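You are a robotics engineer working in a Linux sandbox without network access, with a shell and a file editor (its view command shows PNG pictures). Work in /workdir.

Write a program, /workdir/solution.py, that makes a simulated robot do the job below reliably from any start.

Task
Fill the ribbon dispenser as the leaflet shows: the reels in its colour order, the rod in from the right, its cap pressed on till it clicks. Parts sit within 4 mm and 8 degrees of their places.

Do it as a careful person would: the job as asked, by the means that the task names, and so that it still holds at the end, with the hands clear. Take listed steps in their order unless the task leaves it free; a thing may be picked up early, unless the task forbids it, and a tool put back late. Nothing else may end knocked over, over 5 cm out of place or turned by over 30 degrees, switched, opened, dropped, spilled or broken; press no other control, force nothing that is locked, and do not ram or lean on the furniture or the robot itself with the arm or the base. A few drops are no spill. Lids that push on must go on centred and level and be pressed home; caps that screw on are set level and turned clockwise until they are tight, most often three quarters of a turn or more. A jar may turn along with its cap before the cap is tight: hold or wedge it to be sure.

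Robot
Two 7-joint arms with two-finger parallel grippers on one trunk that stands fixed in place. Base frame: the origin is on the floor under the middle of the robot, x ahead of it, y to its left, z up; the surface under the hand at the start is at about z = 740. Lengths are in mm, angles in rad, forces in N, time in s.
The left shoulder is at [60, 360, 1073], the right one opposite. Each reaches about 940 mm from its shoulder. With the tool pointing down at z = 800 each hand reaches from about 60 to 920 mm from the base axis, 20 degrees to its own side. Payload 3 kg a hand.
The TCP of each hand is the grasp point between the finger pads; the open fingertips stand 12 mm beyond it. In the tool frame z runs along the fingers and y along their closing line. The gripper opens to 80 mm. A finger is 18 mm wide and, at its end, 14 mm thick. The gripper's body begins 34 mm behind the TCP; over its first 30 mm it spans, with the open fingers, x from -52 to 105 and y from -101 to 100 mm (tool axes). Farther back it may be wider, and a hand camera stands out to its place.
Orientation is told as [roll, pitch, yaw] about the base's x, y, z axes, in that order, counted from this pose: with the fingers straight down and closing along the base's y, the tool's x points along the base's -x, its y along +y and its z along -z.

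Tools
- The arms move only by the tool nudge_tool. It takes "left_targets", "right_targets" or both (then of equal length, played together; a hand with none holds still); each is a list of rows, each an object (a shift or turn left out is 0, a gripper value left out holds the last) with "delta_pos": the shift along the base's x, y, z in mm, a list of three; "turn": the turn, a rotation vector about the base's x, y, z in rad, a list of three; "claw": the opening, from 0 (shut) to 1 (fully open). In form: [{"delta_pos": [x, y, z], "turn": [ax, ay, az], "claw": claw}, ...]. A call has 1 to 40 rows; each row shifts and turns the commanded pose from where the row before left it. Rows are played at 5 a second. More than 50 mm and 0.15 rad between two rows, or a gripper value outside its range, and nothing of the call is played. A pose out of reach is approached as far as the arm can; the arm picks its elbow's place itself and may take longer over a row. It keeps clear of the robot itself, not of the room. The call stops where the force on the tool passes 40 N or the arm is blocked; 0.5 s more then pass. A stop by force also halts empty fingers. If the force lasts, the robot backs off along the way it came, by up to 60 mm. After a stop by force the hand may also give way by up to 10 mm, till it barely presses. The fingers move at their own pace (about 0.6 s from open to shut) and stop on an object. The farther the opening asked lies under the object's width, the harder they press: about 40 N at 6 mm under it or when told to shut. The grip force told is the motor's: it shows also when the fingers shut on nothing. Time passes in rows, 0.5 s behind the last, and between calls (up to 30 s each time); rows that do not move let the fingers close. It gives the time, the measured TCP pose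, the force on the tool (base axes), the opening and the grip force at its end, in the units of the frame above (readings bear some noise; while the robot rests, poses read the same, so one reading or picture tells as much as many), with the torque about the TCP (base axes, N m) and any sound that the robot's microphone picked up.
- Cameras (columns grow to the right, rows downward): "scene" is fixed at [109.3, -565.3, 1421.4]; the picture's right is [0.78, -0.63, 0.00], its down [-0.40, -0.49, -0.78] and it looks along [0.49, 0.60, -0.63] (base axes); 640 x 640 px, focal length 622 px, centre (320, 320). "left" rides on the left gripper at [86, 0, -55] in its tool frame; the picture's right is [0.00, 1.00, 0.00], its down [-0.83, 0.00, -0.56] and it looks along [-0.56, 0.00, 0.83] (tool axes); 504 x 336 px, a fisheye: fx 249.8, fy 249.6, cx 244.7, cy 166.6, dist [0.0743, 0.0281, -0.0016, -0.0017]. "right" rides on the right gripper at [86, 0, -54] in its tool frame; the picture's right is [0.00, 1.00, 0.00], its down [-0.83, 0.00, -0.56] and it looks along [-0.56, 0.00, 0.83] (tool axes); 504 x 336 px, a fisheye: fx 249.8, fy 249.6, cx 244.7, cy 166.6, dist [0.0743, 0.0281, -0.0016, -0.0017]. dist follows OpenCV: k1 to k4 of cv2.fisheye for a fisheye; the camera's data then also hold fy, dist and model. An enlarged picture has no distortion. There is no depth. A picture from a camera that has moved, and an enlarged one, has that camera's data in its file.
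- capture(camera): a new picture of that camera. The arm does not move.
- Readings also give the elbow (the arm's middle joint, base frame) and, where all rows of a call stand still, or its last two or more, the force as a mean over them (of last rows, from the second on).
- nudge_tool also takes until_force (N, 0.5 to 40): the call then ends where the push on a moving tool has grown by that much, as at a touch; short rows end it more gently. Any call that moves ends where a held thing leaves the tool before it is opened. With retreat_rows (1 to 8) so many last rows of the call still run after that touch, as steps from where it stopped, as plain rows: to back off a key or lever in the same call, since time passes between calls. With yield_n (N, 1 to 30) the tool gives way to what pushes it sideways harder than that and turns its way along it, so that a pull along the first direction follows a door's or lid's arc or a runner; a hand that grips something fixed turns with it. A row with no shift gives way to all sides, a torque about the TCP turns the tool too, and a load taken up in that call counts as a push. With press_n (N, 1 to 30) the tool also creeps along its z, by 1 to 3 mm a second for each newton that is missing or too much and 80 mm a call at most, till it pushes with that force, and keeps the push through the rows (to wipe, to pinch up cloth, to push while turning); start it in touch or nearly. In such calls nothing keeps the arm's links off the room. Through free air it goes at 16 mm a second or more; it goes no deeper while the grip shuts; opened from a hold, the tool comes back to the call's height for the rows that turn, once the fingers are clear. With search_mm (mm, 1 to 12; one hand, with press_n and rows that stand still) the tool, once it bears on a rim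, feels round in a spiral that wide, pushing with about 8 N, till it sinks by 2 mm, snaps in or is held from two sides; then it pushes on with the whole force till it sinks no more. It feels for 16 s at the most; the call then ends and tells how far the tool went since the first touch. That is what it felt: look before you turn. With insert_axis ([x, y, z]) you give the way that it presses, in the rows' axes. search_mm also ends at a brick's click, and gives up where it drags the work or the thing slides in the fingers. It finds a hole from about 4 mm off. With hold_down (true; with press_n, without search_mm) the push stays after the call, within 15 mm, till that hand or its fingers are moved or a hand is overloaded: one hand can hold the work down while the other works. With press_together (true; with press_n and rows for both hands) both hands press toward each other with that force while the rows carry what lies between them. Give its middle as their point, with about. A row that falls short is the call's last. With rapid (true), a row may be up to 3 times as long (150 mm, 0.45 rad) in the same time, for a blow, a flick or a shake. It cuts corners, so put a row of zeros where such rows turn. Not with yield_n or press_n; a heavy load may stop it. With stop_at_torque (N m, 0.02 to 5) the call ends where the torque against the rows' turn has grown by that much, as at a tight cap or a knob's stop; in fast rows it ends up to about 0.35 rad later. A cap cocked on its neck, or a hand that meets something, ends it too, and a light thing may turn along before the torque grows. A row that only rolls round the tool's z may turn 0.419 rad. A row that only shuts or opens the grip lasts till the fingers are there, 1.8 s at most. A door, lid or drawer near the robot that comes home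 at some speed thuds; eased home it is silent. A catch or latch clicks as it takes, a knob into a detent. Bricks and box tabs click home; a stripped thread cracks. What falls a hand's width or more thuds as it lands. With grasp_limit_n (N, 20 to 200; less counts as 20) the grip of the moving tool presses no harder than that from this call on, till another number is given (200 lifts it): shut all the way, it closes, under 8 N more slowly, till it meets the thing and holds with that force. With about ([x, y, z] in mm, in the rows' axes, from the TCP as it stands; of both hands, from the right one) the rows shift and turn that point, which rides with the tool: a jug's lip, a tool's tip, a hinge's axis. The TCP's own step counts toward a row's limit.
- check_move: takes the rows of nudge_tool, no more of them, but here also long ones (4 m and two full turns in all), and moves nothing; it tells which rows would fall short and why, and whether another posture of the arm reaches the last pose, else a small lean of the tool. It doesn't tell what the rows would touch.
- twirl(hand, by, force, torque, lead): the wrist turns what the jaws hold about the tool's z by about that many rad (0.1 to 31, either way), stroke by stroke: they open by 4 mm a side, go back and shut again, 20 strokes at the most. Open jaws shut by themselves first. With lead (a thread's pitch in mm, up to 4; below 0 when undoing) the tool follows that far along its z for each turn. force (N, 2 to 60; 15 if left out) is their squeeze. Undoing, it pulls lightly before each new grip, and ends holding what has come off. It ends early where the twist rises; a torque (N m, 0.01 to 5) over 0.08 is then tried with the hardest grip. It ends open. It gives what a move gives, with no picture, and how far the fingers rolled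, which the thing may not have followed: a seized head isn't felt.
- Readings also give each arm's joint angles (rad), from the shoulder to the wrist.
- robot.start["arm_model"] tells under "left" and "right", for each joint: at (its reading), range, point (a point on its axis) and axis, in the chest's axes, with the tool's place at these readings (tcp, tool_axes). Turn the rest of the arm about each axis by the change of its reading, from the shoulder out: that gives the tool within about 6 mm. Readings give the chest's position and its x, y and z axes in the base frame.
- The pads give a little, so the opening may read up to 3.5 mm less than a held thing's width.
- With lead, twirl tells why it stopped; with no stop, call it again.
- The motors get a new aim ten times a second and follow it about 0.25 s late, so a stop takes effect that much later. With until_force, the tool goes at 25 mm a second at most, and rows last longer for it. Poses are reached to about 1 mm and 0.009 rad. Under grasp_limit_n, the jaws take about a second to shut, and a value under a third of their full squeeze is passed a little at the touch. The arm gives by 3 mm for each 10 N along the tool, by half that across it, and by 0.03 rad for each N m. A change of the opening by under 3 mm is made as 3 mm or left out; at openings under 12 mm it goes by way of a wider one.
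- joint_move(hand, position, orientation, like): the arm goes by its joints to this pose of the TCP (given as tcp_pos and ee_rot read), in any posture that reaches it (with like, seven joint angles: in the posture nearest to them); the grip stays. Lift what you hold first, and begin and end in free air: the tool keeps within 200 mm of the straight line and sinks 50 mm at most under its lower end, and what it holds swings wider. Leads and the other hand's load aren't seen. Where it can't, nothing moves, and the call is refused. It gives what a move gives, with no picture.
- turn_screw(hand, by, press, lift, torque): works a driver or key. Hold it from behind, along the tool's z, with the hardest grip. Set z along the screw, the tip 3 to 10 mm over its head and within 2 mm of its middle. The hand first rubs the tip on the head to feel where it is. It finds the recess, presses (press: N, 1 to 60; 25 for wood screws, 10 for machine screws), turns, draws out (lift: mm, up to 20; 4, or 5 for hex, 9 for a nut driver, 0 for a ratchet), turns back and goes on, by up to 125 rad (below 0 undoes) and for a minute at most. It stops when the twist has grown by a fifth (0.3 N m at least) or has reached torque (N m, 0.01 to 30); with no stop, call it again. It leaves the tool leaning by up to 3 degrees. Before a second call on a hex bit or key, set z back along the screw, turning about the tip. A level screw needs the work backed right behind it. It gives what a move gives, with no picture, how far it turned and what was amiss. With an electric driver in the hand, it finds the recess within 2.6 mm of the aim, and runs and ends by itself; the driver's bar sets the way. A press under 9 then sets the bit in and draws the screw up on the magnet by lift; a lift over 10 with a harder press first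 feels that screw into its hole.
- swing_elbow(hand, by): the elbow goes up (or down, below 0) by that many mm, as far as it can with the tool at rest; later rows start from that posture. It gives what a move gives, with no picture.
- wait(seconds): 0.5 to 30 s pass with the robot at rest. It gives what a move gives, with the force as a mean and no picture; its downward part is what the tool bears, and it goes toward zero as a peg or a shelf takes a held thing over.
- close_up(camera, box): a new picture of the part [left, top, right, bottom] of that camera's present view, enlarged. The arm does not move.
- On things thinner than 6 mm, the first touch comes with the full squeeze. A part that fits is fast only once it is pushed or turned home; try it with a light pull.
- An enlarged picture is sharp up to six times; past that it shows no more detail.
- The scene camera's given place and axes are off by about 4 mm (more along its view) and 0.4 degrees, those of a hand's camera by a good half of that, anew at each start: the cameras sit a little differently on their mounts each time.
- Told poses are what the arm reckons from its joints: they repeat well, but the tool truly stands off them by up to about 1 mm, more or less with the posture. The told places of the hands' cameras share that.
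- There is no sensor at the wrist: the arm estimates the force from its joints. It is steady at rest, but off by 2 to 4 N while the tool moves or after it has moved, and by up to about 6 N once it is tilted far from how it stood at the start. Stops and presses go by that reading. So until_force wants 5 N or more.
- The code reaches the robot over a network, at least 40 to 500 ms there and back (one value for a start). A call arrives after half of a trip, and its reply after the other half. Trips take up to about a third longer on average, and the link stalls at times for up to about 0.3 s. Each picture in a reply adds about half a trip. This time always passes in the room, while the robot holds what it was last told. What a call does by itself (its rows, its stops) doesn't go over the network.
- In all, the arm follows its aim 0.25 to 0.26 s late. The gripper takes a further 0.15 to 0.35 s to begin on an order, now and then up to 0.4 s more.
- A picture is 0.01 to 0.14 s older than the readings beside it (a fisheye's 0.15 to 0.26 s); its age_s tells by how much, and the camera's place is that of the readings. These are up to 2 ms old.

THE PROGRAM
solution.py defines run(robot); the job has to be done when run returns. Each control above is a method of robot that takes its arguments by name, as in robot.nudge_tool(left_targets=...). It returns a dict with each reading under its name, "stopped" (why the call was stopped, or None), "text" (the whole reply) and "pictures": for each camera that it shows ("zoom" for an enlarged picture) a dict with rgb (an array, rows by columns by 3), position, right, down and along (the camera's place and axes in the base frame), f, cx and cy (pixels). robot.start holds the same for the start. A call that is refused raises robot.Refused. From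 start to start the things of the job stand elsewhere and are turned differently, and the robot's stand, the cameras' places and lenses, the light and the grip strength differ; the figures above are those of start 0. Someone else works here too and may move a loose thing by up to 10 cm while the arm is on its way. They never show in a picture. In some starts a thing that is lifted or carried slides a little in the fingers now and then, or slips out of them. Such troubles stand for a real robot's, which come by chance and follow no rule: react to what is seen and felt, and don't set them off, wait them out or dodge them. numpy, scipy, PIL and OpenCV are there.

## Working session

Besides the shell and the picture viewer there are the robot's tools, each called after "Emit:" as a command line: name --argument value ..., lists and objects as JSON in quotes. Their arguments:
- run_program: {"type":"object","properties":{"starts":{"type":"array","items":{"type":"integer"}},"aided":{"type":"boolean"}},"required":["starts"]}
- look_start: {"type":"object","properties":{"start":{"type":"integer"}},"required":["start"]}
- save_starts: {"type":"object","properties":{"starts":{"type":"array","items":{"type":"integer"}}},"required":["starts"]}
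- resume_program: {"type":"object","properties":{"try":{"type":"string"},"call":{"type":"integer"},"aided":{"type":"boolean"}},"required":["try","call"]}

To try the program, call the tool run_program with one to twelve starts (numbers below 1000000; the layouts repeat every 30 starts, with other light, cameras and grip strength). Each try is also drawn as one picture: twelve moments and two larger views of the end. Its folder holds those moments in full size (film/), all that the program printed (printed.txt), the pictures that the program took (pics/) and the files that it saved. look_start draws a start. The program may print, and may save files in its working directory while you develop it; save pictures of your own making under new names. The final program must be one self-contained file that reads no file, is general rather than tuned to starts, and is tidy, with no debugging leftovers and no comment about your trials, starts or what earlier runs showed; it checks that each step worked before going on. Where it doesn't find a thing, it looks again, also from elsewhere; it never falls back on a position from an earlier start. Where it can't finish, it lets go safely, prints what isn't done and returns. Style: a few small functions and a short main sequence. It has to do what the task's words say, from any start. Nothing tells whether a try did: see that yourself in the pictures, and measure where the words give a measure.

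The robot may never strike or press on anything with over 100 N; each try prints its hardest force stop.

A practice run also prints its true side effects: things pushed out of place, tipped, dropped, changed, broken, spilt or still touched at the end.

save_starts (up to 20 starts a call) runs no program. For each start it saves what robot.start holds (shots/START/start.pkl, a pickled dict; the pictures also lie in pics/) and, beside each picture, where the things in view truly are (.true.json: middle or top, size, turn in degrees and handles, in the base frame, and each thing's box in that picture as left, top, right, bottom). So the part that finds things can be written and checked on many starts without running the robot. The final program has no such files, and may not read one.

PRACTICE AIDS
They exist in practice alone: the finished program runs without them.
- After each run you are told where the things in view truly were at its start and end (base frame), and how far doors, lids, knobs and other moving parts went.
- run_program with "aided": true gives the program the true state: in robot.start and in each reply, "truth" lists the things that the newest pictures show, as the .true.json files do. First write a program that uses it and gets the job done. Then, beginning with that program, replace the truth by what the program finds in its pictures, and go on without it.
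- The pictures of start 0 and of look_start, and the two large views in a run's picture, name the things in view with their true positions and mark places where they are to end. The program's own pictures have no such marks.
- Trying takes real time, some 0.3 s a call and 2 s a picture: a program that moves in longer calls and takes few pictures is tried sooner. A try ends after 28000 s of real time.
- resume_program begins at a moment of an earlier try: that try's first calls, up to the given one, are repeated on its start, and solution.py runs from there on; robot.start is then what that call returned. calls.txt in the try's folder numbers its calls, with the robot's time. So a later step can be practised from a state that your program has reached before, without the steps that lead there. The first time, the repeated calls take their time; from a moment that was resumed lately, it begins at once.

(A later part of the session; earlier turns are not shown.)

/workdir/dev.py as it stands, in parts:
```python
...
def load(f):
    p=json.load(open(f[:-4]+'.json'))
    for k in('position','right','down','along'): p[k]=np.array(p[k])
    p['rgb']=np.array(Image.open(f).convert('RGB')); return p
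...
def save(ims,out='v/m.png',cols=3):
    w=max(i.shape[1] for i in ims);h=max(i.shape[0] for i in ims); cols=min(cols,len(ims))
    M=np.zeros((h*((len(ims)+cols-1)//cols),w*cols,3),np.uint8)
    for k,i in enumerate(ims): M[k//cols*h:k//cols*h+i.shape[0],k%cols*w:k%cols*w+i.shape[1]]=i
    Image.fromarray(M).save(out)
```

View /workdir/v/m.png

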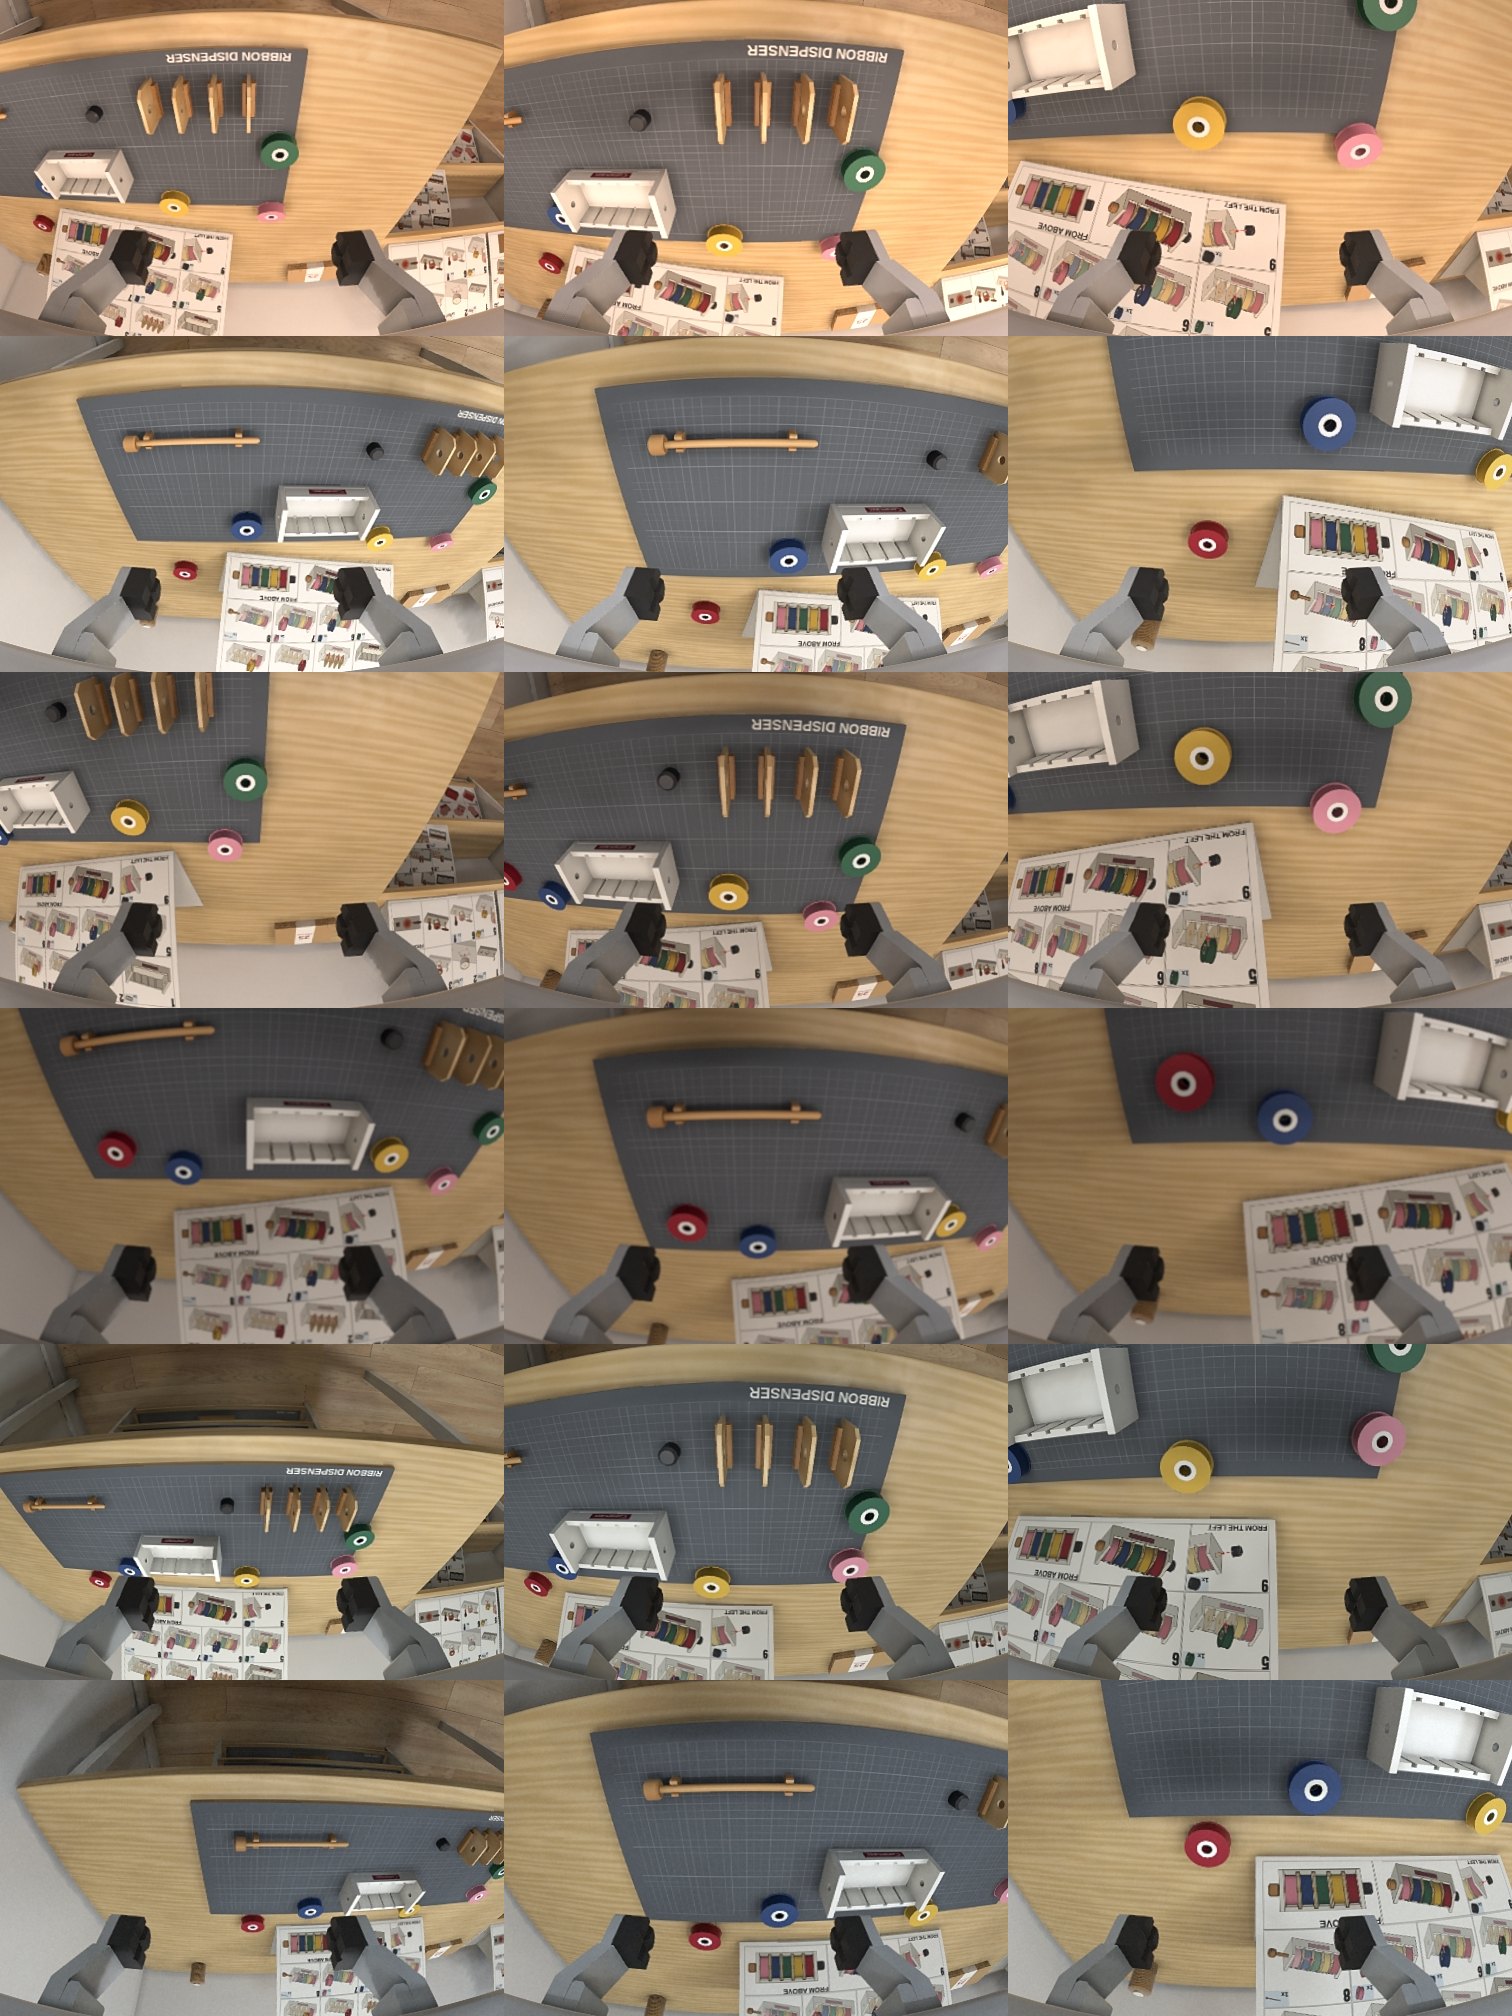

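View /workdir/v/m2.png

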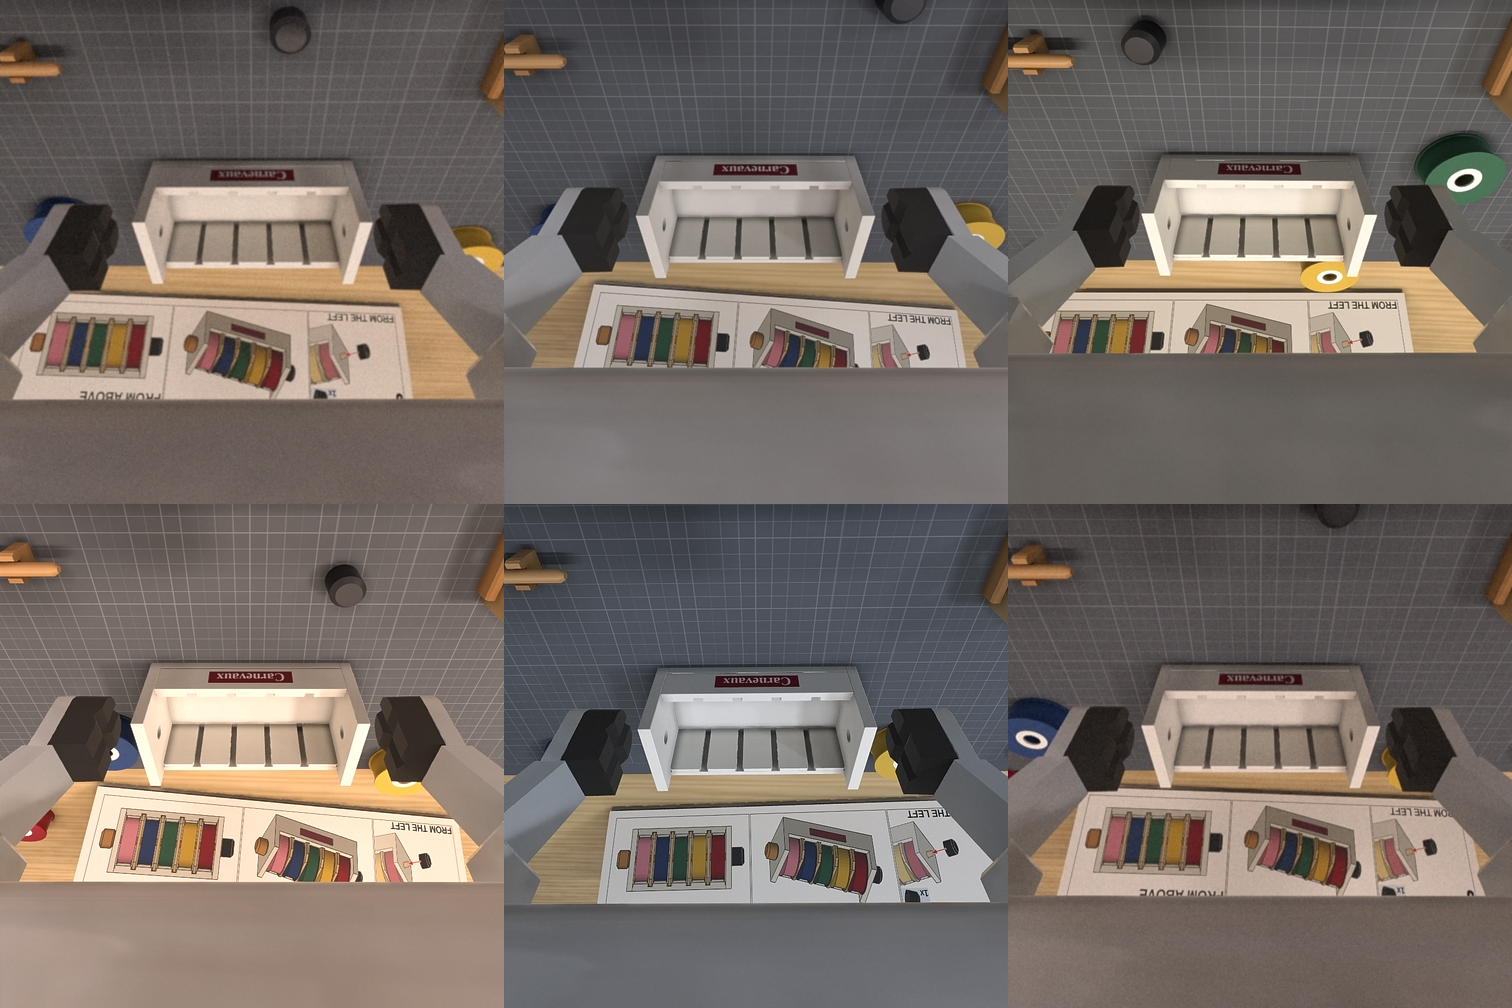

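```bash
mkdir -p /workdir/src && cd /workdir && cat > src/p1.py <<'E'
"""Fills the ribbon dispenser: dividers, reels in the leaflet's order, rod, cap.

Lengths are in mm and angles in degrees; a pose is a 4 x 4 matrix in the base frame.
Things are found by fitting their edges to the pictures of the hands' cameras.
"""
from itertools import product

import cv2
import numpy as np
from numpy.linalg import inv, norm
from scipy.ndimage import gaussian_filter1d
from scipy.optimize import least_squares
from scipy.spatial import ConvexHull
from scipy.spatial.transform import Rotation


# ---------------------------------------------------------------- geometry

def frame(x=0, y=0, z=0, yaw=0, tilt=0, roll=0):
    pose = np.eye(4)
    pose[:3, :3] = Rotation.from_euler('xyz', [roll, tilt, yaw], degrees=True).as_matrix()
    pose[:3, 3] = x, y, z
    return pose


def carried(pose, points):
    return np.asarray(points, float) @ pose[:3, :3].T + pose[:3, 3]


def unit(vectors):
    return vectors / (norm(vectors, axis=-1, keepdims=True) + 1e-9)


def heading(vector):
    return np.degrees(np.arctan2(vector[1], vector[0]))


def angle(a, b):
    return np.degrees(np.arccos(np.clip(unit(a) @ unit(b), -1, 1)))


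def nudged(pose, step, axes=np.eye(3)):
    """The pose shifted by step[:3] and turned about its origin by step[3:], in these axes."""
    result = pose.copy()
    result[:3, 3] += axes @ step[:3]
    if len(step) > 3:
        result[:3, :3] = Rotation.from_rotvec(axes @ step[3:], degrees=True).as_matrix() @ pose[:3, :3]
    return result


def block(xs, ys, zs):
    return np.array(list(product(xs, ys, zs)), float)


def lathed(*profile):
    """Corners of a round piece about the y axis, from (y, radius) pairs."""
    turns = np.radians(np.arange(0, 360, 10))
    return np.array([(1.003 * r * np.cos(t), y, 1.003 * r * np.sin(t)) for y, r in profile for t in turns])


def ring(y, radius, facing, z=0):
    """Edge points of a hole or a printed circle on a face that looks along y."""
    turns = np.radians(np.arange(0, 360, 20))
    normal = (0, facing, 0)
    return [((radius * np.cos(t), y, z + radius * np.sin(t)), (-np.sin(t), 0, np.cos(t)), normal, normal)
            for t in turns]


class Shape:
    """A union of convex pieces, with points along its edges and the two face normals at each."""

    def __init__(self, pieces, rings=(), spacing=4):
        hulls = [ConvexHull(corners) for corners in pieces]
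        self.planes = [np.unique(hull.equations.round(5), axis=0) for hull in hulls]
        rows = list(rings)
        for index, hull in enumerate(hulls):
            others = self.planes[:index] + self.planes[index + 1:]
            rows += [row for row in self.edges(hull, spacing)
                     if not any((p[:, :3] @ row[0] + p[:, 3]).max() < .05 for p in others)]
        self.points, self.tangents, self.first, self.second = np.array(rows, float).transpose(1, 0, 2)
        self.sharp = (self.first * self.second).sum(1) < .85
        self.sharp[:len(rings)] = True
        self.corners = np.vstack(pieces)
        self.middle = (self.corners.min(0) + self.corners.max(0)) / 2
        self.radius = norm(self.corners - self.middle, axis=1).max()

    @staticmethod
    def edges(hull, spacing):
        for i, neighbours in enumerate(hull.neighbors):
            for j in neighbours[neighbours > i]:
                first, second = hull.equations[[i, j], :3]
                if first @ second < .9999:
                    a, b = hull.points[np.intersect1d(hull.simplices[i], hull.simplices[j])]
                    count = max(1, round(norm(b - a) / spacing))
                    for k in range(count):
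                        yield a + (b - a) * (k + .5) / count, unit(b - a), first, second

    def distance(self, points):
        """How far points (in the shape's frame) are outside it; below 0 inside."""
        return np.min([(points @ p[:, :3].T + p[:, 3]).max(-1) for p in self.planes], axis=0)

    def hides(self, points, eye, margin):
        """Which points the shape, grown by margin, hides from the eye (all in its frame)."""
        hidden = np.zeros(len(points), bool)
        for planes in self.planes:
            start = points @ planes[:, :3].T + planes[:, 3] - margin
            slope = (eye - points) @ planes[:, :3].T + 1e-9
            enter = np.where(slope < 0, -start / slope, 0).max(1)
            hidden |= np.maximum(enter, 0) < np.where(slope > 0, -start / slope, 1).min(1)
        return hidden

    def seen_from(self, eye):
        """Indices of the edge points that show from the eye, and which of them are outline."""
        rays = eye - self.points
        first, second = (self.first * rays).sum(1) > 0, (self.second * rays).sum(1) > 0
        shown = np.flatnonzero((first != second) | (first & second & self.sharp))
        shown = shown[~self.hides(self.points[shown], eye, -.1)]
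        return shown, (first != second)[shown]


# ---------------------------------------------------------------- the kit and the hand
# Each part's y axis is the rod's direction when it sits in the box, whose origin is under its floor.

TABLE_HEIGHT, MAT_THICKNESS = 740, 8
SLOTS = 41.25, 13.75, -13.75, -41.25
BAYS = 55, 27.5, 0, -27.5, -55
WALL, AXLE = 75.1, 34

BOX = Shape([block((-37, 37), (s * (WALL - 8), s * WALL), (0, 54)) for s in (1, -1)]
            + [block(xs, (8 - WALL, WALL - 8), (0, z)) for xs, z in (((-37, -29), 26), ((-29, 29), 6), ((29, 37), 42))],
            [row for s in (1, -1) for row in ring(s * WALL, 5, s, AXLE) + ring(s * (WALL - 8), 5, -s, AXLE)], 6)
DIVIDER = Shape([np.vstack([block((-x, x), (-2, 2), (z,)) for x, z in ((30.5, -23.5), (32, -22), (32, 14.7), (24, 23.5))])],
                ring(2, 6, 1, 4.5) + ring(-2, 6, -1, 4.5))
REEL = Shape([lathed((-10, 28), (-8.5, 28)), lathed((-8.5, 26.3), (8.5, 26.3)), lathed((8.5, 28), (10, 28))],
             [row for s in (1, -1) for r in (6.8, 12) for row in ring(10 * s, r, s)])
ROD = Shape([lathed((-9, 8), (-6, 11), (7, 11), (9, 9)), lathed((9, 4), (167, 4), (171, 2))], spacing=6)
CAP = Shape([lathed((-9, 11), (6, 11), (9, 8))], ring(-9, 4, -1))
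RAILS = Shape([block((-25, 25), (-7, 7), (-23.5, -11.5))])
STANDS = Shape([block((-9, 9), (y - 4, y + 4), (-16, 1)) for y in (24, 145)])
MAT = Shape([block((-150, 150), (-350, 350), (-MAT_THICKNESS, 0))], spacing=15)
LEAN = frame(tilt=34.5)
LEAFLET = Shape([np.vstack([carried(LEAN, block((0,), (-210, 210), (0, 320))), block((185,), (-200, 200), (0,))])],
                spacing=12)

FINGERS = [Shape([np.vstack([block((-9, 9), (0, 14 * s), (12, -8)), block((-11, 11), (4 * s, 27 * s), (-34,))])])
           for s in (1, -1)]
PALM = Shape([np.vstack([block((-15, 15), (-102, 102), (-34,)), block((-30, 30), (-102, 102), (-100,))])])
WRIST = Shape([block((-50.5, -28), (-14, 14), (-41.5, -90)), block((68, 105), (-16, 16), (-50, -90)),
               block((-55, 55), (-75, 75), (-100, -240))])


def hand_bodies(tool, gap):
    """The hand's shapes with their poses."""
    return [(PALM, tool), (WRIST, tool)] + [(finger, tool @ frame(y=s * gap / 2)) for finger, s in zip(FINGERS, (1, -1))]
E
cat > src/p2.py <<'E'


# ---------------------------------------------------------------- pictures

# Hue and its range, then the ranges of saturation and brightness, all relative to the grey mat.
TINTS = {'red': (-4, 14, .52, 1, .3, 9), 'yellow': (46, 8, .5, 1, .8, 9), 'green': (141, 35, .22, 1, .1, 9),
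         'blue': (221, 22, .33, 1, .1, 9), 'pink': (-12, 24, .16, .5, .9, 9), 'wood': (32, 9, .33, .85, .6, 9),
         'white': (0, 180, 0, .27, 1.25, 9), 'black': (0, 180, 0, .3, 0, .9), 'grey': (0, 180, 0, .2, .6, 1.5)}
COLOURS = 'red', 'yellow', 'green', 'blue', 'pink'


def tinted(colours, name):
    """How well white-balanced colours fit a tint, from 0 to 1."""
    hue, spread, pale, rich, dark, bright = TINTS[name]
    h, s, v = cv2.cvtColor(np.float32(colours).reshape(-1, 1, 3), cv2.COLOR_RGB2HSV).reshape(-1, 3).T
    misfit = [(abs((h - hue + 180) % 360 - 180) - spread) / 6, (pale - s) / .08, (s - rich) / .08,
              (dark - v) / .3, (v - bright) / .3]
    return (1 - np.clip(np.max(misfit, axis=0), 0, 1)).reshape(np.shape(colours)[:-1])


class View:
    """A picture with its camera's pose, the bodies of the hand that took it, and the mat's colour."""

    def __init__(self, picture, mount=np.eye(4), grey=100, bodies=()):
        self.lens, self.bodies = picture, list(bodies)
        self.told = np.eye(4)
        self.told[:3] = np.column_stack([picture[key] for key in ('right', 'down', 'along', 'position')])
        self.told[:3, :3] = Rotation.from_matrix(self.told[:3, :3]).as_matrix()
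        self.camera = self.told @ mount
        self.eye = self.camera[:3, 3]
        self.image = cv2.GaussianBlur(np.float32(picture['rgb'] / grey), (0, 0), .6)

    def pixels(self, points):
        lens, local = self.lens, (points - self.eye) @ self.camera[:3, :3]
        flat = local[..., :2] / np.maximum(local[..., 2:], 1)
        if lens.get('model') == 'fisheye':
            radius = norm(flat, axis=-1, keepdims=True) + 1e-9
            theta = np.arctan(radius)
            flat = flat * theta * np.polyval([*lens['dist'][::-1], 1], theta ** 2) / radius
        return flat * (lens['f'], lens.get('fy', lens['f'])) + (lens['cx'] - .5, lens['cy'] - .5)

    def inside(self, pixels, border=3):
        return ((pixels > border) & (pixels < np.subtract(self.image.shape[1::-1], border + 1))).all(-1)

    def colours(self, pixels):
        rows = np.float32(pixels).reshape(len(pixels), -1, 2)
        return cv2.remap(self.image, rows, None, cv2.INTER_LINEAR, borderMode=cv2.BORDER_REPLICATE).reshape(
            *pixels.shape[:-1], 3)

    def shows(self, points, bodies=()):
        """Which points are in the picture and hidden neither by the hand nor by these bodies."""
        shown = self.inside(self.pixels(points))
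        for shape, pose in [*self.bodies, *bodies]:
            back = inv(pose)
            shown[shown] = ~shape.hides(carried(back, points[shown]), carried(back, self.eye), 1)
        return shown


class Edges:
    """The edge points of a shape at a pose that a view shows, with their normals in the picture."""

    def __init__(self, view, shape, pose, bodies=()):
        index, outline = shape.seen_from(carried(inv(pose), view.eye))
        shown = view.shows(carried(pose, shape.points[index]), bodies)
        index, self.outline, self.share = index[shown], outline[shown], shown.sum() / max(len(shown), 1)
        self.view, self.local = view, shape.points[index]
        points = carried(pose, self.local)
        self.pixels = view.pixels(points)
        self.along = unit(view.pixels(points + .1 * shape.tangents[index] @ pose[:3, :3].T) - self.pixels)
        outward = view.pixels(points + .1 * (shape.first + shape.second)[index] @ pose[:3, :3].T) - self.pixels
        normals = self.along[:, ::-1] * (1, -1)
        self.normals = normals * np.where((normals * outward).sum(1) < 0, -1, 1)[:, None]
        self.scale = view.lens['f'] / norm(points - view.eye, axis=1).mean() if len(index) else 1

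    def match(self, reach):
        """Looks for the picture's edge within reach pixels of each point; sets found and strength."""
        offsets = np.arange(-np.ceil(reach) - 2, np.ceil(reach) + 2.1, .5)
        line = self.pixels[:, None] + offsets[:, None] * self.normals[:, None]
        profile = np.mean([self.view.colours(line + k * self.along[:, None]) for k in (-1.5, 0, 1.5)], axis=0)
        slope = norm(gaussian_filter1d(profile, 1.4, axis=1, order=1, mode='nearest'), axis=2)
        before, here, after = slope[:, :-2], slope[:, 1:-1], slope[:, 2:]
        peaks = np.where((here >= before) & (here > after), here, 0)
        best = np.arange(len(peaks)), np.argmax(peaks ** .7 * np.exp(-(offsets[1:-1] / reach) ** 2), axis=1)
        bend = np.minimum(before[best] - 2 * here[best] + after[best], -1e-6)
        self.offset = offsets[1:-1][best[1]] + np.clip((before - after)[best] / bend / 4, -.25, .25)
        self.found = self.pixels + self.offset[:, None] * self.normals
        self.strength = np.clip(peaks[best] / (profile.mean((1, 2)) + .3) / .03, 0, 1) ** 2
        return self

    def misfit(self, pose):
        return ((self.view.pixels(carried(pose, self.local)) - self.found) * self.normals).sum(1)

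    def quality(self, tint):
        """From 0 to 1: how many points lie on an edge of the picture, with the tint inside the outline."""
        if self.outline.sum() < 8:
            return 0
        tolerance = max(.8, .4 * self.scale)
        self.match(2 * tolerance)
        support = np.mean(self.strength * np.exp(-.5 * (self.offset / tolerance) ** 2))
        inner = self.pixels - max(2, 1.5 * self.scale) * self.normals
        return support * tinted(self.view.colours(inner[self.outline]), tint).mean() * min(1, 2 * self.share) ** .5


def refine(view, shape, pose, spread, bodies=(), reach=5, axes=np.eye(3), start=None):
    """Fits a shape's edges to the view; spread tells how far it may be from pose, in these axes."""
    step = np.zeros(6) if start is None else start
    for mm in reach, reach * .6, reach * .35, reach * .2, .6:
        edges = Edges(view, shape, nudged(pose, step, axes), bodies)
        if len(edges.local) < 8:
            break
        pixels = max(1.5, mm * edges.scale)
        edges.match(pixels)
        for _ in range(3):
            misfit = edges.misfit(nudged(pose, step, axes))
            slopes = np.array([edges.misfit(nudged(pose, step + d, axes)) - misfit for d in np.eye(6) * .01]) / .01
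            weights = edges.strength / (1 + (3 * misfit / pixels) ** 2) * 200 / len(misfit)
            prior = 1 / np.square(spread)
            step = step - np.linalg.solve(slopes * weights @ slopes.T + np.diag(prior),
                                          slopes * weights @ misfit + prior * step)
    return nudged(pose, step, axes)


def outline_scores(view, shape, tint, pose, shifts):
    """For each shift of the pose, how well the tint fills the shape's outline and ends there."""
    index, outline = shape.seen_from(carried(inv(pose), view.eye))
    index = index[outline][::1 + outline.sum() // 48]
    points = carried(pose, shape.points[index])
    across = unit(np.cross(points - view.eye, shape.tangents[index] @ pose[:3, :3].T))
    across *= 3 * np.sign((across * ((shape.first + shape.second)[index] @ pose[:3, :3].T)).sum(1))[:, None]
    pixels = view.pixels(shifts[:, None] + points - across)
    inner, outer = view.colours(pixels), view.colours(view.pixels(shifts[:, None] + points + across))
    contrast = np.clip(norm(inner - outer, axis=2) / (norm(inner + outer, axis=2) + .3) / .15, 0, 1)
    fill = tinted(inner, tint) * contrast * (1 - .4 * tinted(outer, tint))
    return np.where(view.inside(pixels), fill, .2).mean(1)


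def guesses(view, shape, tint, rests, spots, count):
    """The likeliest poses of a shape that rests on one of the spots, in one of the ways (roll, height, yaws)."""
    found = []
    for roll, height, yaws in rests:
        middles = spots + (0, 0, height)
        pixels = view.pixels(middles)
        size = view.lens['f'] * min(15, shape.radius / 2) / norm(middles - view.eye, axis=1)
        around = pixels[:, None] + size[:, None, None] * block((-1, 0, 1), (-1, 0, 1), (0,))[:, :2]
        middles = middles[view.inside(pixels) & (tinted(view.colours(around), tint).sum(1) > 1.5)]
        cells = np.unique(middles[:, :2] // 50, axis=0, return_inverse=True)[1].ravel()
        for cell, yaw in product(np.unique(cells), yaws):
            places = middles[cells == cell]
            pose = frame(*places.mean(0), yaw, roll=roll) @ frame(y=-shape.middle[1])
            shifts = places - places.mean(0)
            scores = outline_scores(view, shape, tint, pose, shifts)
            found.append((scores.max(), nudged(pose, shifts[scores.argmax()])))
    best = []
    for _, pose in sorted(found, key=lambda item: -item[0]):
        if len(best) < count and all(abs(carried(pose - other, shape.corners)).max() > 9 for other in best):
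            best.append(pose)
    return best


def calibrate(pictures, grey, box):
    """The camera's pose on its mount that makes the box stand still in all pictures, and the box's pose."""
    step = np.zeros(12)
    spread = np.array([4, 4, 6, .4, .4, .4, 20, 20, 5, .3, .3, 5])
    for reach in 6, 3, 1.5, .8, .6:
        matched = []
        for picture, bodies in pictures:
            view = View(picture, nudged(np.eye(4), step[:6]), grey, bodies)
            seen = refine(view, BOX, nudged(box, step[6:]), (9, 9, 9, 2, 2, 5), reach=reach)
            matched.append(Edges(view, BOX, seen).match(1.5))

        def misfits(x):
            shifts = [edges.view.camera @ inv(edges.view.told @ nudged(np.eye(4), x[:6])) for edges in matched]
            return np.concatenate([x / spread] + [e.misfit(shift @ nudged(box, x[6:])) * e.strength * .2
                                                  for e, shift in zip(matched, shifts)])
        step = least_squares(misfits, step, loss='soft_l1').x
    return nudged(np.eye(4), step[:6]), nudged(box, step[6:])
E
cat > vt.py <<'E'
import pickle,sys,time,glob,json
from dev import save,load
exec(open('src/p1.py').read()); exec(open('src/p2.py').read())
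np.set_printoptions(precision=2,suppress=True,linewidth=200)
DOWN=frame(tilt=180)
def toolof(e): return frame(*e['tcp_pos'],*np.degrees(e['ee_rot'][::-1]))@DOWN
def draw(view,items,k=1,bodies=()):
    im=cv2.resize(view.lens['rgb'],None,fx=k,fy=k,interpolation=cv2.INTER_CUBIC)
    for shape,pose in items:
        e=Edges(view,shape,pose,[b for b in list(items)+list(bodies) if b[1] is not pose])
        for u,o in zip((e.pixels+.5)*k-.5,e.outline): cv2.circle(im,tuple((u*16).astype(int)),14,(0,255,0) if o else (0,255,255),-1,cv2.LINE_AA,4)
    return im
def six(T): return np.r_[T[:3,3],Rotation.from_matrix(T[:3,:3]).as_rotvec(degrees=True)]
S=[1,3,5,9,12,21,26,28]
def logs(): return {s:pickle.load(open(f'runs/011_start{s}/log.pkl','rb')) for s in S}
def truths(l):
    T={}
    for e in l.values():
        for t in e.get('truth') or []: T[(t['name'],tuple(t['centre']))]=t
    return list(T.values())
E
cat > t1.py <<'E'
from vt import *
L=logs(); ims=[]; M={}
for s in S:
    l=L[s]; B=frame(*[t['centre'] for t in truths(l) if t['name']=='ribbon dispenser'][0][:2],748)
    for h in('left','right'):
        pics=[(l[f'box{k}_{h}']['pic'],hand_bodies(toolof(l[f'box{k}_{h}']),80)) for k in range(5)]
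        v=View(pics[0][0],grey=1); grey=np.median(v.colours(v.pixels(carried(B,block(np.arange(-75,-45,3),np.arange(-60,60,3),(0,))))),0)
        t=time.time(); m,b=calibrate(pics,grey,nudged(B,np.array([3,-2,1,0,0,1.]))); M[s,h]=m,grey
        print(s,h,'mount',six(m),'box',six(inv(B)@b),'%.1f'%(time.time()-t))
        o=[]
        for p,bo in pics:
            v=View(p,m,grey,bo); T=refine(v,BOX,b,(9,9,9,2,2,5),reach=3); o.append(np.r_[six(inv(B)@T),Edges(v,BOX,T).quality('white')])
            if s in(9,28) and h=='right': ims.append(draw(v,[(BOX,T)]))
        o=np.array(o); print('    per view std',o.std(0),'q',o[:,6])
save(ims[:3]+ims[-3:],'v/m.png',3); pickle.dump(M,open('mounts.pkl','wb'))
E
python3 t1.py
```

```text
Traceback (most recent call last):
  File "/workdir/t1.py", line 8, in <module>
    t=time.time(); m,b=calibrate(pics,grey,nudged(B,np.array([3,-2,1,0,0,1.]))); M[s,h]=m,grey
                       ~~~~~~~~~^^^^^^^^^^^^^^^^^^^^^^^^^^^^^^^^^^^^^^^^^^^^^^^
  File "<string>", line 169, in calibrate
  File "<string>", line 79, in match
  File "<string>", line 46, in colours
ValueError: cannot reshape array of size 0 into shape (0,newaxis,2)
```

```bash
cd /workdir && python3 - <<'E'
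s=open('src/p1.py').read()
s=s.replace('''    """The hand's shapes with their poses."""
    return [(PALM, tool), (WRIST, tool)] +''','''    """The shapes of the hand that its camera sees, with their poses."""
    return [(PALM, tool)] +''')
open('src/p1.py','w').write(s)
E
python3 t1.py
```

```text
1 left mount [ 1.5  -2.    1.    0.09  0.08 -0.04] box [ 0.17  1.38  0.35 -0.05  0.02  0.26] 0.5
    per view std [0.16 0.08 0.16 0.04 0.17 0.01 0.04] q [0.82 0.79 0.88 0.84 0.87]
1 right mount [ 2.07 -2.63  0.19  0.04  0.04 -0.06] box [ 0.3  -0.25 -0.64 -0.04  0.    0.27] 0.5
    per view std [0.07 0.16 0.16 0.08 0.17 0.02 0.04] q [0.83 0.81 0.91 0.9  0.88]
3 left mount [-5.53  0.18 -2.48 -0.02 -0.16  0.67] box [ 3.84 -5.59  1.68 -0.06 -0.01 -0.75] 0.5
    per view std [0.91 0.23 0.72 0.23 1.55 0.06 0.2 ] q [0.36 0.41 0.33 0.87 0.36]
3 right mount [ 0.21  1.13 -4.68  0.18  0.15  0.04] box [-0.09 -0.08 -0.05 -0.11 -0.03  0.23] 0.4
    per view std [0.2  0.05 0.15 0.05 0.15 0.04 0.03] q [0.82 0.83 0.89 0.9  0.89]
5 left mount [-1.14  0.8   4.35  0.25  0.05  0.26] box [ 1.2  -3.54  1.46 -0.08 -0.19 -0.28] 0.5
    per view std [0.49 0.65 0.63 0.89 0.77 0.19 0.06] q [0.39 0.21 0.31 0.28 0.27]
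5 right mount [ 0.27  1.67 -0.01  0.03  0.04  0.03] box [ 0.13  0.34 -0.08 -0.03 -0.01  0.22] 0.5
    per view std [0.16 0.06 0.06 0.03 0.19 0.02 0.04] q [0.79 0.83 0.92 0.82 0.85]
9 left mount [ 0.99  1.53  0.12 -0.03  0.07 -0.09] box [ 0.15 -0.01  2.01 -0.08  0.01  0.07] 0.4
    per view std [0.11 0.16 0.1  0.1  0.15 0.02 0.04] q [0.84 0.79 0.89 0.85 0.89]
9 right mount [-1.1  -0.01 -3.    0.01 -0.04 -0.09] box [-0.45  0.46 -0.69 -0.05  0.01  0.16] 0.5
    per view std [0.16 0.11 0.18 0.12 0.17 0.02 0.04] q [0.82 0.82 0.91 0.89 0.88]
12 left mount [-1.17 -2.25  0.42  0.12  0.05  0.17] box [ 0.43 -0.41  0.97 -0.05  0.01  0.01] 0.5
    per view std [0.18 0.15 0.08 0.02 0.19 0.03 0.02] q [0.81 0.83 0.87 0.87 0.86]
12 right mount [-1.13  5.35 -9.13 -0.    0.14 -0.05] box [ 0.39 -1.16 11.52 -0.05 -0.07 -0.29] 0.4
    per view std [0.94 0.39 0.67 0.56 0.16 0.04 0.24] q [0.35 0.4  0.86 0.87 0.84]
21 left mount [-0.69 -1.99 -0.56  0.12  0.08 -0.08] box [-0.88  0.22  0.4  -0.01 -0.01  0.04] 0.4
    per view std [0.09 0.24 0.2  0.08 0.16 0.02 0.04] q [0.83 0.79 0.9  0.89 0.89]
21 right mount [-1.65 -2.17  1.43  0.06 -0.02 -0.05] box [ 0.05 -0.15 -0.5  -0.03 -0.02  0.25] 0.4
    per view std [0.11 0.06 0.13 0.07 0.18 0.03 0.04] q [0.81 0.79 0.89 0.87 0.87]
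26 left mount [-1.82  0.58  0.03 -0.08 -0.11 -0.09] box [ 0.32 -0.17  1.96  0.02  0.03 -0.14] 0.4
    per view std [0.08 0.09 0.21 0.12 0.15 0.02 0.04] q [0.82 0.8  0.9  0.88 0.9 ]
26 right mount [ 2.7  -1.21 -0.83  0.15  0.22 -0.28] box [ 0.02  0.2  -0.97 -0.03  0.01  0.29] 0.5
    per view std [0.14 0.17 0.25 0.05 0.15 0.05 0.05] q [0.81 0.77 0.78 0.9  0.81]
28 left mount [-2.09  0.84 -2.69  0.07 -0.1  -0.04] box [ 0.16  0.02  2.53 -0.01 -0.03  0.04] 0.5
    per view std [0.13 0.05 0.13 0.06 0.16 0.02 0.04] q [0.82 0.8  0.89 0.88 0.91]
28 right mount [-1.71 -0.84  3.05 -0.05 -0.    0.08] box [ 0.01  0.84  0.22 -0.02  0.06 -0.07] 0.5
    per view std [0.17 0.15 0.21 0.13 0.17 0.03 0.04] q [0.78 0.77 0.89 0.84 0.84]
```

```bash
cd /workdir && python3 - <<'E'
s=open('src/p2.py').read()
a=s.index('class Edges:'); b=s.index('def outline_scores')
s=s[:a]+'''class Edges:
    """The edge points of a shape at a pose that a view shows, with their normals in the picture."""

    def __init__(self, view, shape, tint, pose, bodies=()):
        index, outline = shape.seen_from(carried(inv(pose), view.eye))
        shown = view.shows(carried(pose, shape.points[index]), bodies)
        index, self.outline, self.share = index[shown], outline[shown], shown.sum() / max(len(shown), 1)
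        self.view, self.tint, self.local = view, tint, shape.points[index]
        self.usable = self.outline.sum() >= 8
        points = carried(pose, self.local)
        self.pixels = view.pixels(points)
        self.along = unit(view.pixels(points + .1 * shape.tangents[index] @ pose[:3, :3].T) - self.pixels)
        outward = view.pixels(points + .1 * (shape.first + shape.second)[index] @ pose[:3, :3].T) - self.pixels
        normals = self.along[:, ::-1] * (1, -1)
        self.normals = normals * np.where((normals * outward).sum(1) < 0, -1, 1)[:, None]
        self.scale = view.lens['f'] / norm(pose[:3, 3] - view.eye)

    def scan(self, reach):
        """Every half pixel along each normal: the offset, the colour's slope and how like the shape's edge it is."""
        offsets = np.arange(-np.ceil(reach) - 3, np.ceil(reach) + 3.1, .5)
        line = self.pixels[:, None] + offsets[:, None] * self.normals[:, None]
        colours = np.mean([self.view.colours(line + k * self.along[:, None]) for k in (-1.5, 0, 1.5)], axis=0)
        slope = norm(gaussian_filter1d(colours, 1.4, axis=1, order=1, mode='nearest'), axis=2)
        peaks = (slope >= np.roll(slope, 1, 1)) & (slope > np.roll(slope, -1, 1)) & (abs(offsets) <= reach)
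        contrast = slope / (colours.mean(2) + .3)
        fill = np.roll(tinted(colours, self.tint), 4, 1)
        return offsets, slope, peaks * contrast / (contrast + .02) * np.where(self.outline[:, None], .4 + .6 * fill, .8)

    def match(self, reach):
        """Pairs each point with the likeliest edge of the picture within reach pixels."""
        offsets, slope, likeness = self.scan(reach)
        rows, best = np.arange(len(slope)), np.argmax(likeness * np.exp(-(offsets / reach) ** 2), axis=1)
        before, here, after = (slope[rows, best + k] for k in (-1, 0, 1))
        self.offset = offsets[best] + np.clip((after - before) / np.maximum(2 * here - before - after, 1e-6), -1, 1) / 4
        self.found, self.strength = self.pixels + self.offset[:, None] * self.normals, likeness[rows, best]
        return self

    def misfit(self, pose):
        return ((self.view.pixels(carried(pose, self.local)) - self.pixels) * self.normals).sum(1)

    def slopes(self, pose, axes):
        """How many pixels each point moves along its normal for each of the pose's six steps."""
        return np.array([self.misfit(nudged(pose, step, axes)) - self.misfit(pose) for step in np.eye(6) * .01]) / .01

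    def quality(self):
        """From 0 to 1: how many points lie on an edge of the picture, with the tint inside the outline."""
        if not self.usable:
            return 0
        tolerance = max(.8, .4 * self.scale)
        self.match(2 * tolerance)
        support = np.mean(np.minimum(self.strength / .6, 1) * np.exp(-.5 * (self.offset / tolerance) ** 2))
        inner = self.view.colours((self.pixels - max(2, 1.5 * self.scale) * self.normals)[self.outline])
        return support * (tinted(inner, self.tint).mean() * min(1, 2 * self.share)) ** .5


def rough_step(edges, pose, spread, axes):
    """Searches the whole spread about the pose for the step that lays most points on edges."""
    slopes, random = edges.slopes(pose, axes), np.random.default_rng(0)
    sway = norm(slopes.T * spread, axis=1).mean()
    offsets, _, likeness = edges.scan(4 * sway + 2)
    steps = np.zeros((1, 6))
    for width in 1, .5, .25, .12, .06:
        blur = max(1, .3 * sway * width)
        near = np.exp(-.5 * (np.arange(-6 * blur, 6 * blur + 1) / 2 / blur) ** 2)
        field = grey_dilation(likeness, structure=near[None] - 1)
        steps = np.vstack([steps, random.choice(steps, 1200) + random.normal(size=(1200, 6)) * spread * width])
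        columns = np.clip((steps @ slopes - offsets[0]) * 2 + .5, 0, len(offsets) - 1).astype(int)
        scores = field[np.arange(len(field)), columns].mean(1) - .004 * np.square(steps / spread).sum(1)
        steps = steps[np.argsort(-scores)[:40]]
    return steps[0]


def refine(view, shape, tint, pose, spread, bodies=(), axes=np.eye(3)):
    """Fits a shape's edges to the view, within about spread of pose; gives the pose and its quality."""
    edges, prior = Edges(view, shape, tint, pose, bodies), np.diag(1 / np.square(spread))
    if not edges.usable:
        return pose, 0
    step = rough_step(edges, pose, np.array(spread), axes)
    for mm in 2.5, 1.5, 1, .7:
        here = nudged(pose, step, axes)
        edges = Edges(view, shape, tint, here, bodies)
        if not edges.usable:
            return pose, 0
        reach, slopes, change = max(1.5, mm * edges.scale), edges.slopes(here, axes), np.zeros(6)
        edges.match(reach)
        for _ in range(4):
            weighted = slopes * edges.strength ** 2 / (1 + (3 * (change @ slopes - edges.offset) / reach) ** 2)
            weighted *= 300 / len(edges.offset)
            change = np.linalg.solve(weighted @ slopes.T + prior, weighted @ edges.offset - prior @ step)
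        step = step + change
    pose = nudged(pose, step, axes)
    return pose, Edges(view, shape, tint, pose, bodies).quality()


'''+s[b:]
a=s.index('def calibrate')
s=s[:a]+'''def calibrate(views, box):
    """The camera's pose on its mount that makes the box stand still in all views, and the box's pose."""
    fits = [(view, *refine(view, BOX, 'white', box, (5, 5, 5, .5, .5, 2))) for view in views]
    matched = [Edges(view, BOX, 'white', pose).match(1.5) for view, pose, quality in fits if quality > .5]
    spread = np.array([3, 3, 4, .3, .3, .3, 20, 20, 5, .3, .3, 5])

    def misfits(step):
        mount, pose = nudged(np.eye(4), step[:6]), nudged(box, step[6:])
        return np.concatenate([step / spread] + [
            (e.misfit(e.view.camera @ inv(e.view.told @ mount) @ pose) - e.offset) * e.strength * .3 for e in matched])
    step = least_squares(misfits, np.zeros(12), loss='soft_l1').x
    return nudged(np.eye(4), step[:6]), nudged(box, step[6:])
'''
open('src/p2.py','w').write(s)
s=open('src/p1.py').read()
s=s.replace('import gaussian_filter1d','import gaussian_filter1d, grey_dilation')
open('src/p1.py','w').write(s)
s=open('vt.py').read()
s=s.replace('Edges(view,shape,pose,','Edges(view,shape,None,pose,')
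open('vt.py','w').write(s)
E
cat > t1.py <<'E'
from vt import *
L=logs(); ims=[]; M={}
for s in S:
    l=L[s]; B=frame(*[t['centre'] for t in truths(l) if t['name']=='ribbon dispenser'][0][:2],748)
    for h in('left','right'):
        pics=[(l[f'box{k}_{h}']['pic'],hand_bodies(toolof(l[f'box{k}_{h}']),80)) for k in range(5)]
        v=View(pics[0][0],grey=1); grey=np.median(v.colours(v.pixels(carried(B,block(np.arange(-75,-45,3),np.arange(-60,60,3),(0,))))),0)
        t=time.time(); m,b=calibrate([View(p,grey=grey,bodies=bo) for p,bo in pics],nudged(B,np.array([3,-2,1,0,0,1.]))); M[s,h]=m,grey
        m3,b3=calibrate([View(p,grey=grey,bodies=bo) for p,bo in pics[1:2]+pics[3:]],nudged(B,np.array([3,-2,1,0,0,1.])))
        o=[]
        for p,bo in pics:
            v=View(p,m,grey,bo); T,q=refine(v,BOX,'white',b,(5,5,5,2,2,3)); o.append(np.r_[six(inv(B)@T),q])
            if s in(9,28) and h=='right': ims.append(draw(v,[(BOX,T)]))
        o=np.array(o); print(s,h,'mount',six(m)[:3],'3v',(six(m3)-six(m))[:3],'box',six(inv(B)@b)[[0,1,2,5]],'%.1f'%(time.time()-t),'std',o.std(0)[:3],'q',o[:,6].min().round(2))
save(ims[:3]+ims[-3:],'v/m.png',3); pickle.dump(M,open('mounts.pkl','wb'))
E
python3 t1.py
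```

```text
1 left mount [ 1.59 -2.07  0.9 ] 3v [ 0.02  0.2  -0.11] box [0.14 1.4  0.43 0.25] 0.5 std [0.17 0.08 0.17] q 0.81
1 right mount [ 2.13 -2.63  0.08] 3v [ 0.06 -0.04  0.09] box [ 0.27 -0.22 -0.57  0.27] 0.5 std [0.07 0.16 0.16] q 0.83
3 left mount [-0.17  3.25 -0.33] 3v [-0.04 -0.6   0.25] box [-0.35 -0.46  1.52 -0.  ] 0.5 std [0.12 0.07 0.11] q 0.77
3 right mount [ 0.32  1.08 -4.89] 3v [ 0.1  -0.56  0.49] box [-0.1  -0.06  0.11  0.23] 0.5 std [0.18 0.06 0.15] q 0.85
5 left mount [-1.33  2.3  -3.44] 3v [ 0.06 -0.23  0.22] box [-0.38 -0.02  1.06 -0.08] 0.5 std [0.12 0.21 0.18] q 0.64
5 right mount [ 0.32  1.65 -0.1 ] 3v [ 0.01 -0.02  0.03] box [ 0.11  0.35 -0.01  0.22] 0.5 std [0.15 0.05 0.07] q 0.83
9 left mount [1.07 1.52 0.03] 3v [ 0.04 -0.02  0.07] box [ 0.13 -0.01  2.08  0.04] 0.5 std [0.11 0.16 0.12] q 0.8
9 right mount [-1.14 -0.18 -3.11] 3v [-0.02  0.11  0.05] box [-0.56  0.58 -0.76  0.12] 0.5 std [0.13 0.12 0.22] q 0.83
12 left mount [-1.13 -2.3   0.31] 3v [ 0.03 -0.01  0.06] box [ 0.42 -0.41  1.02  0.04] 0.5 std [0.17 0.16 0.11] q 0.83
12 right mount [-0.86  1.04  2.44] 3v [-0.05 -0.14  0.33] box [-0.29 -1.11 -0.79 -0.53] 0.5 std [0.15 0.24 0.16] q 0.82
21 left mount [-0.58 -2.03 -0.63] 3v [ 0.06  0.05 -0.07] box [-0.91  0.24  0.45  0.01] 0.5 std [0.1  0.24 0.21] q 0.81
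21 right mount [-1.6  -2.19  1.34] 3v [0.04 0.11 0.01] box [ 0.03 -0.13 -0.42  0.24] 0.5 std [0.11 0.07 0.13] q 0.81
26 left mount [-1.79  0.62 -0.09] 3v [ 0.01 -0.08  0.2 ] box [ 0.29 -0.15  2.04 -0.15] 0.5 std [0.08 0.09 0.21] q 0.82
26 right mount [ 2.83 -1.23 -0.87] 3v [ 0.54 -0.42  0.47] box [-0.01  0.25 -0.99  0.24] 0.5 std [0.15 0.17 0.25] q 0.8
28 left mount [-2.04  0.79 -2.78] 3v [-0.02 -0.05  0.09] box [0.15 0.04 2.57 0.03] 0.6 std [0.13 0.06 0.12] q 0.82
28 right mount [-1.67 -0.82  3.03] 3v [-0.04  0.24 -0.12] box [-0.03  0.84  0.26 -0.05] 0.5 std [0.17 0.16 0.24] q 0.78
```

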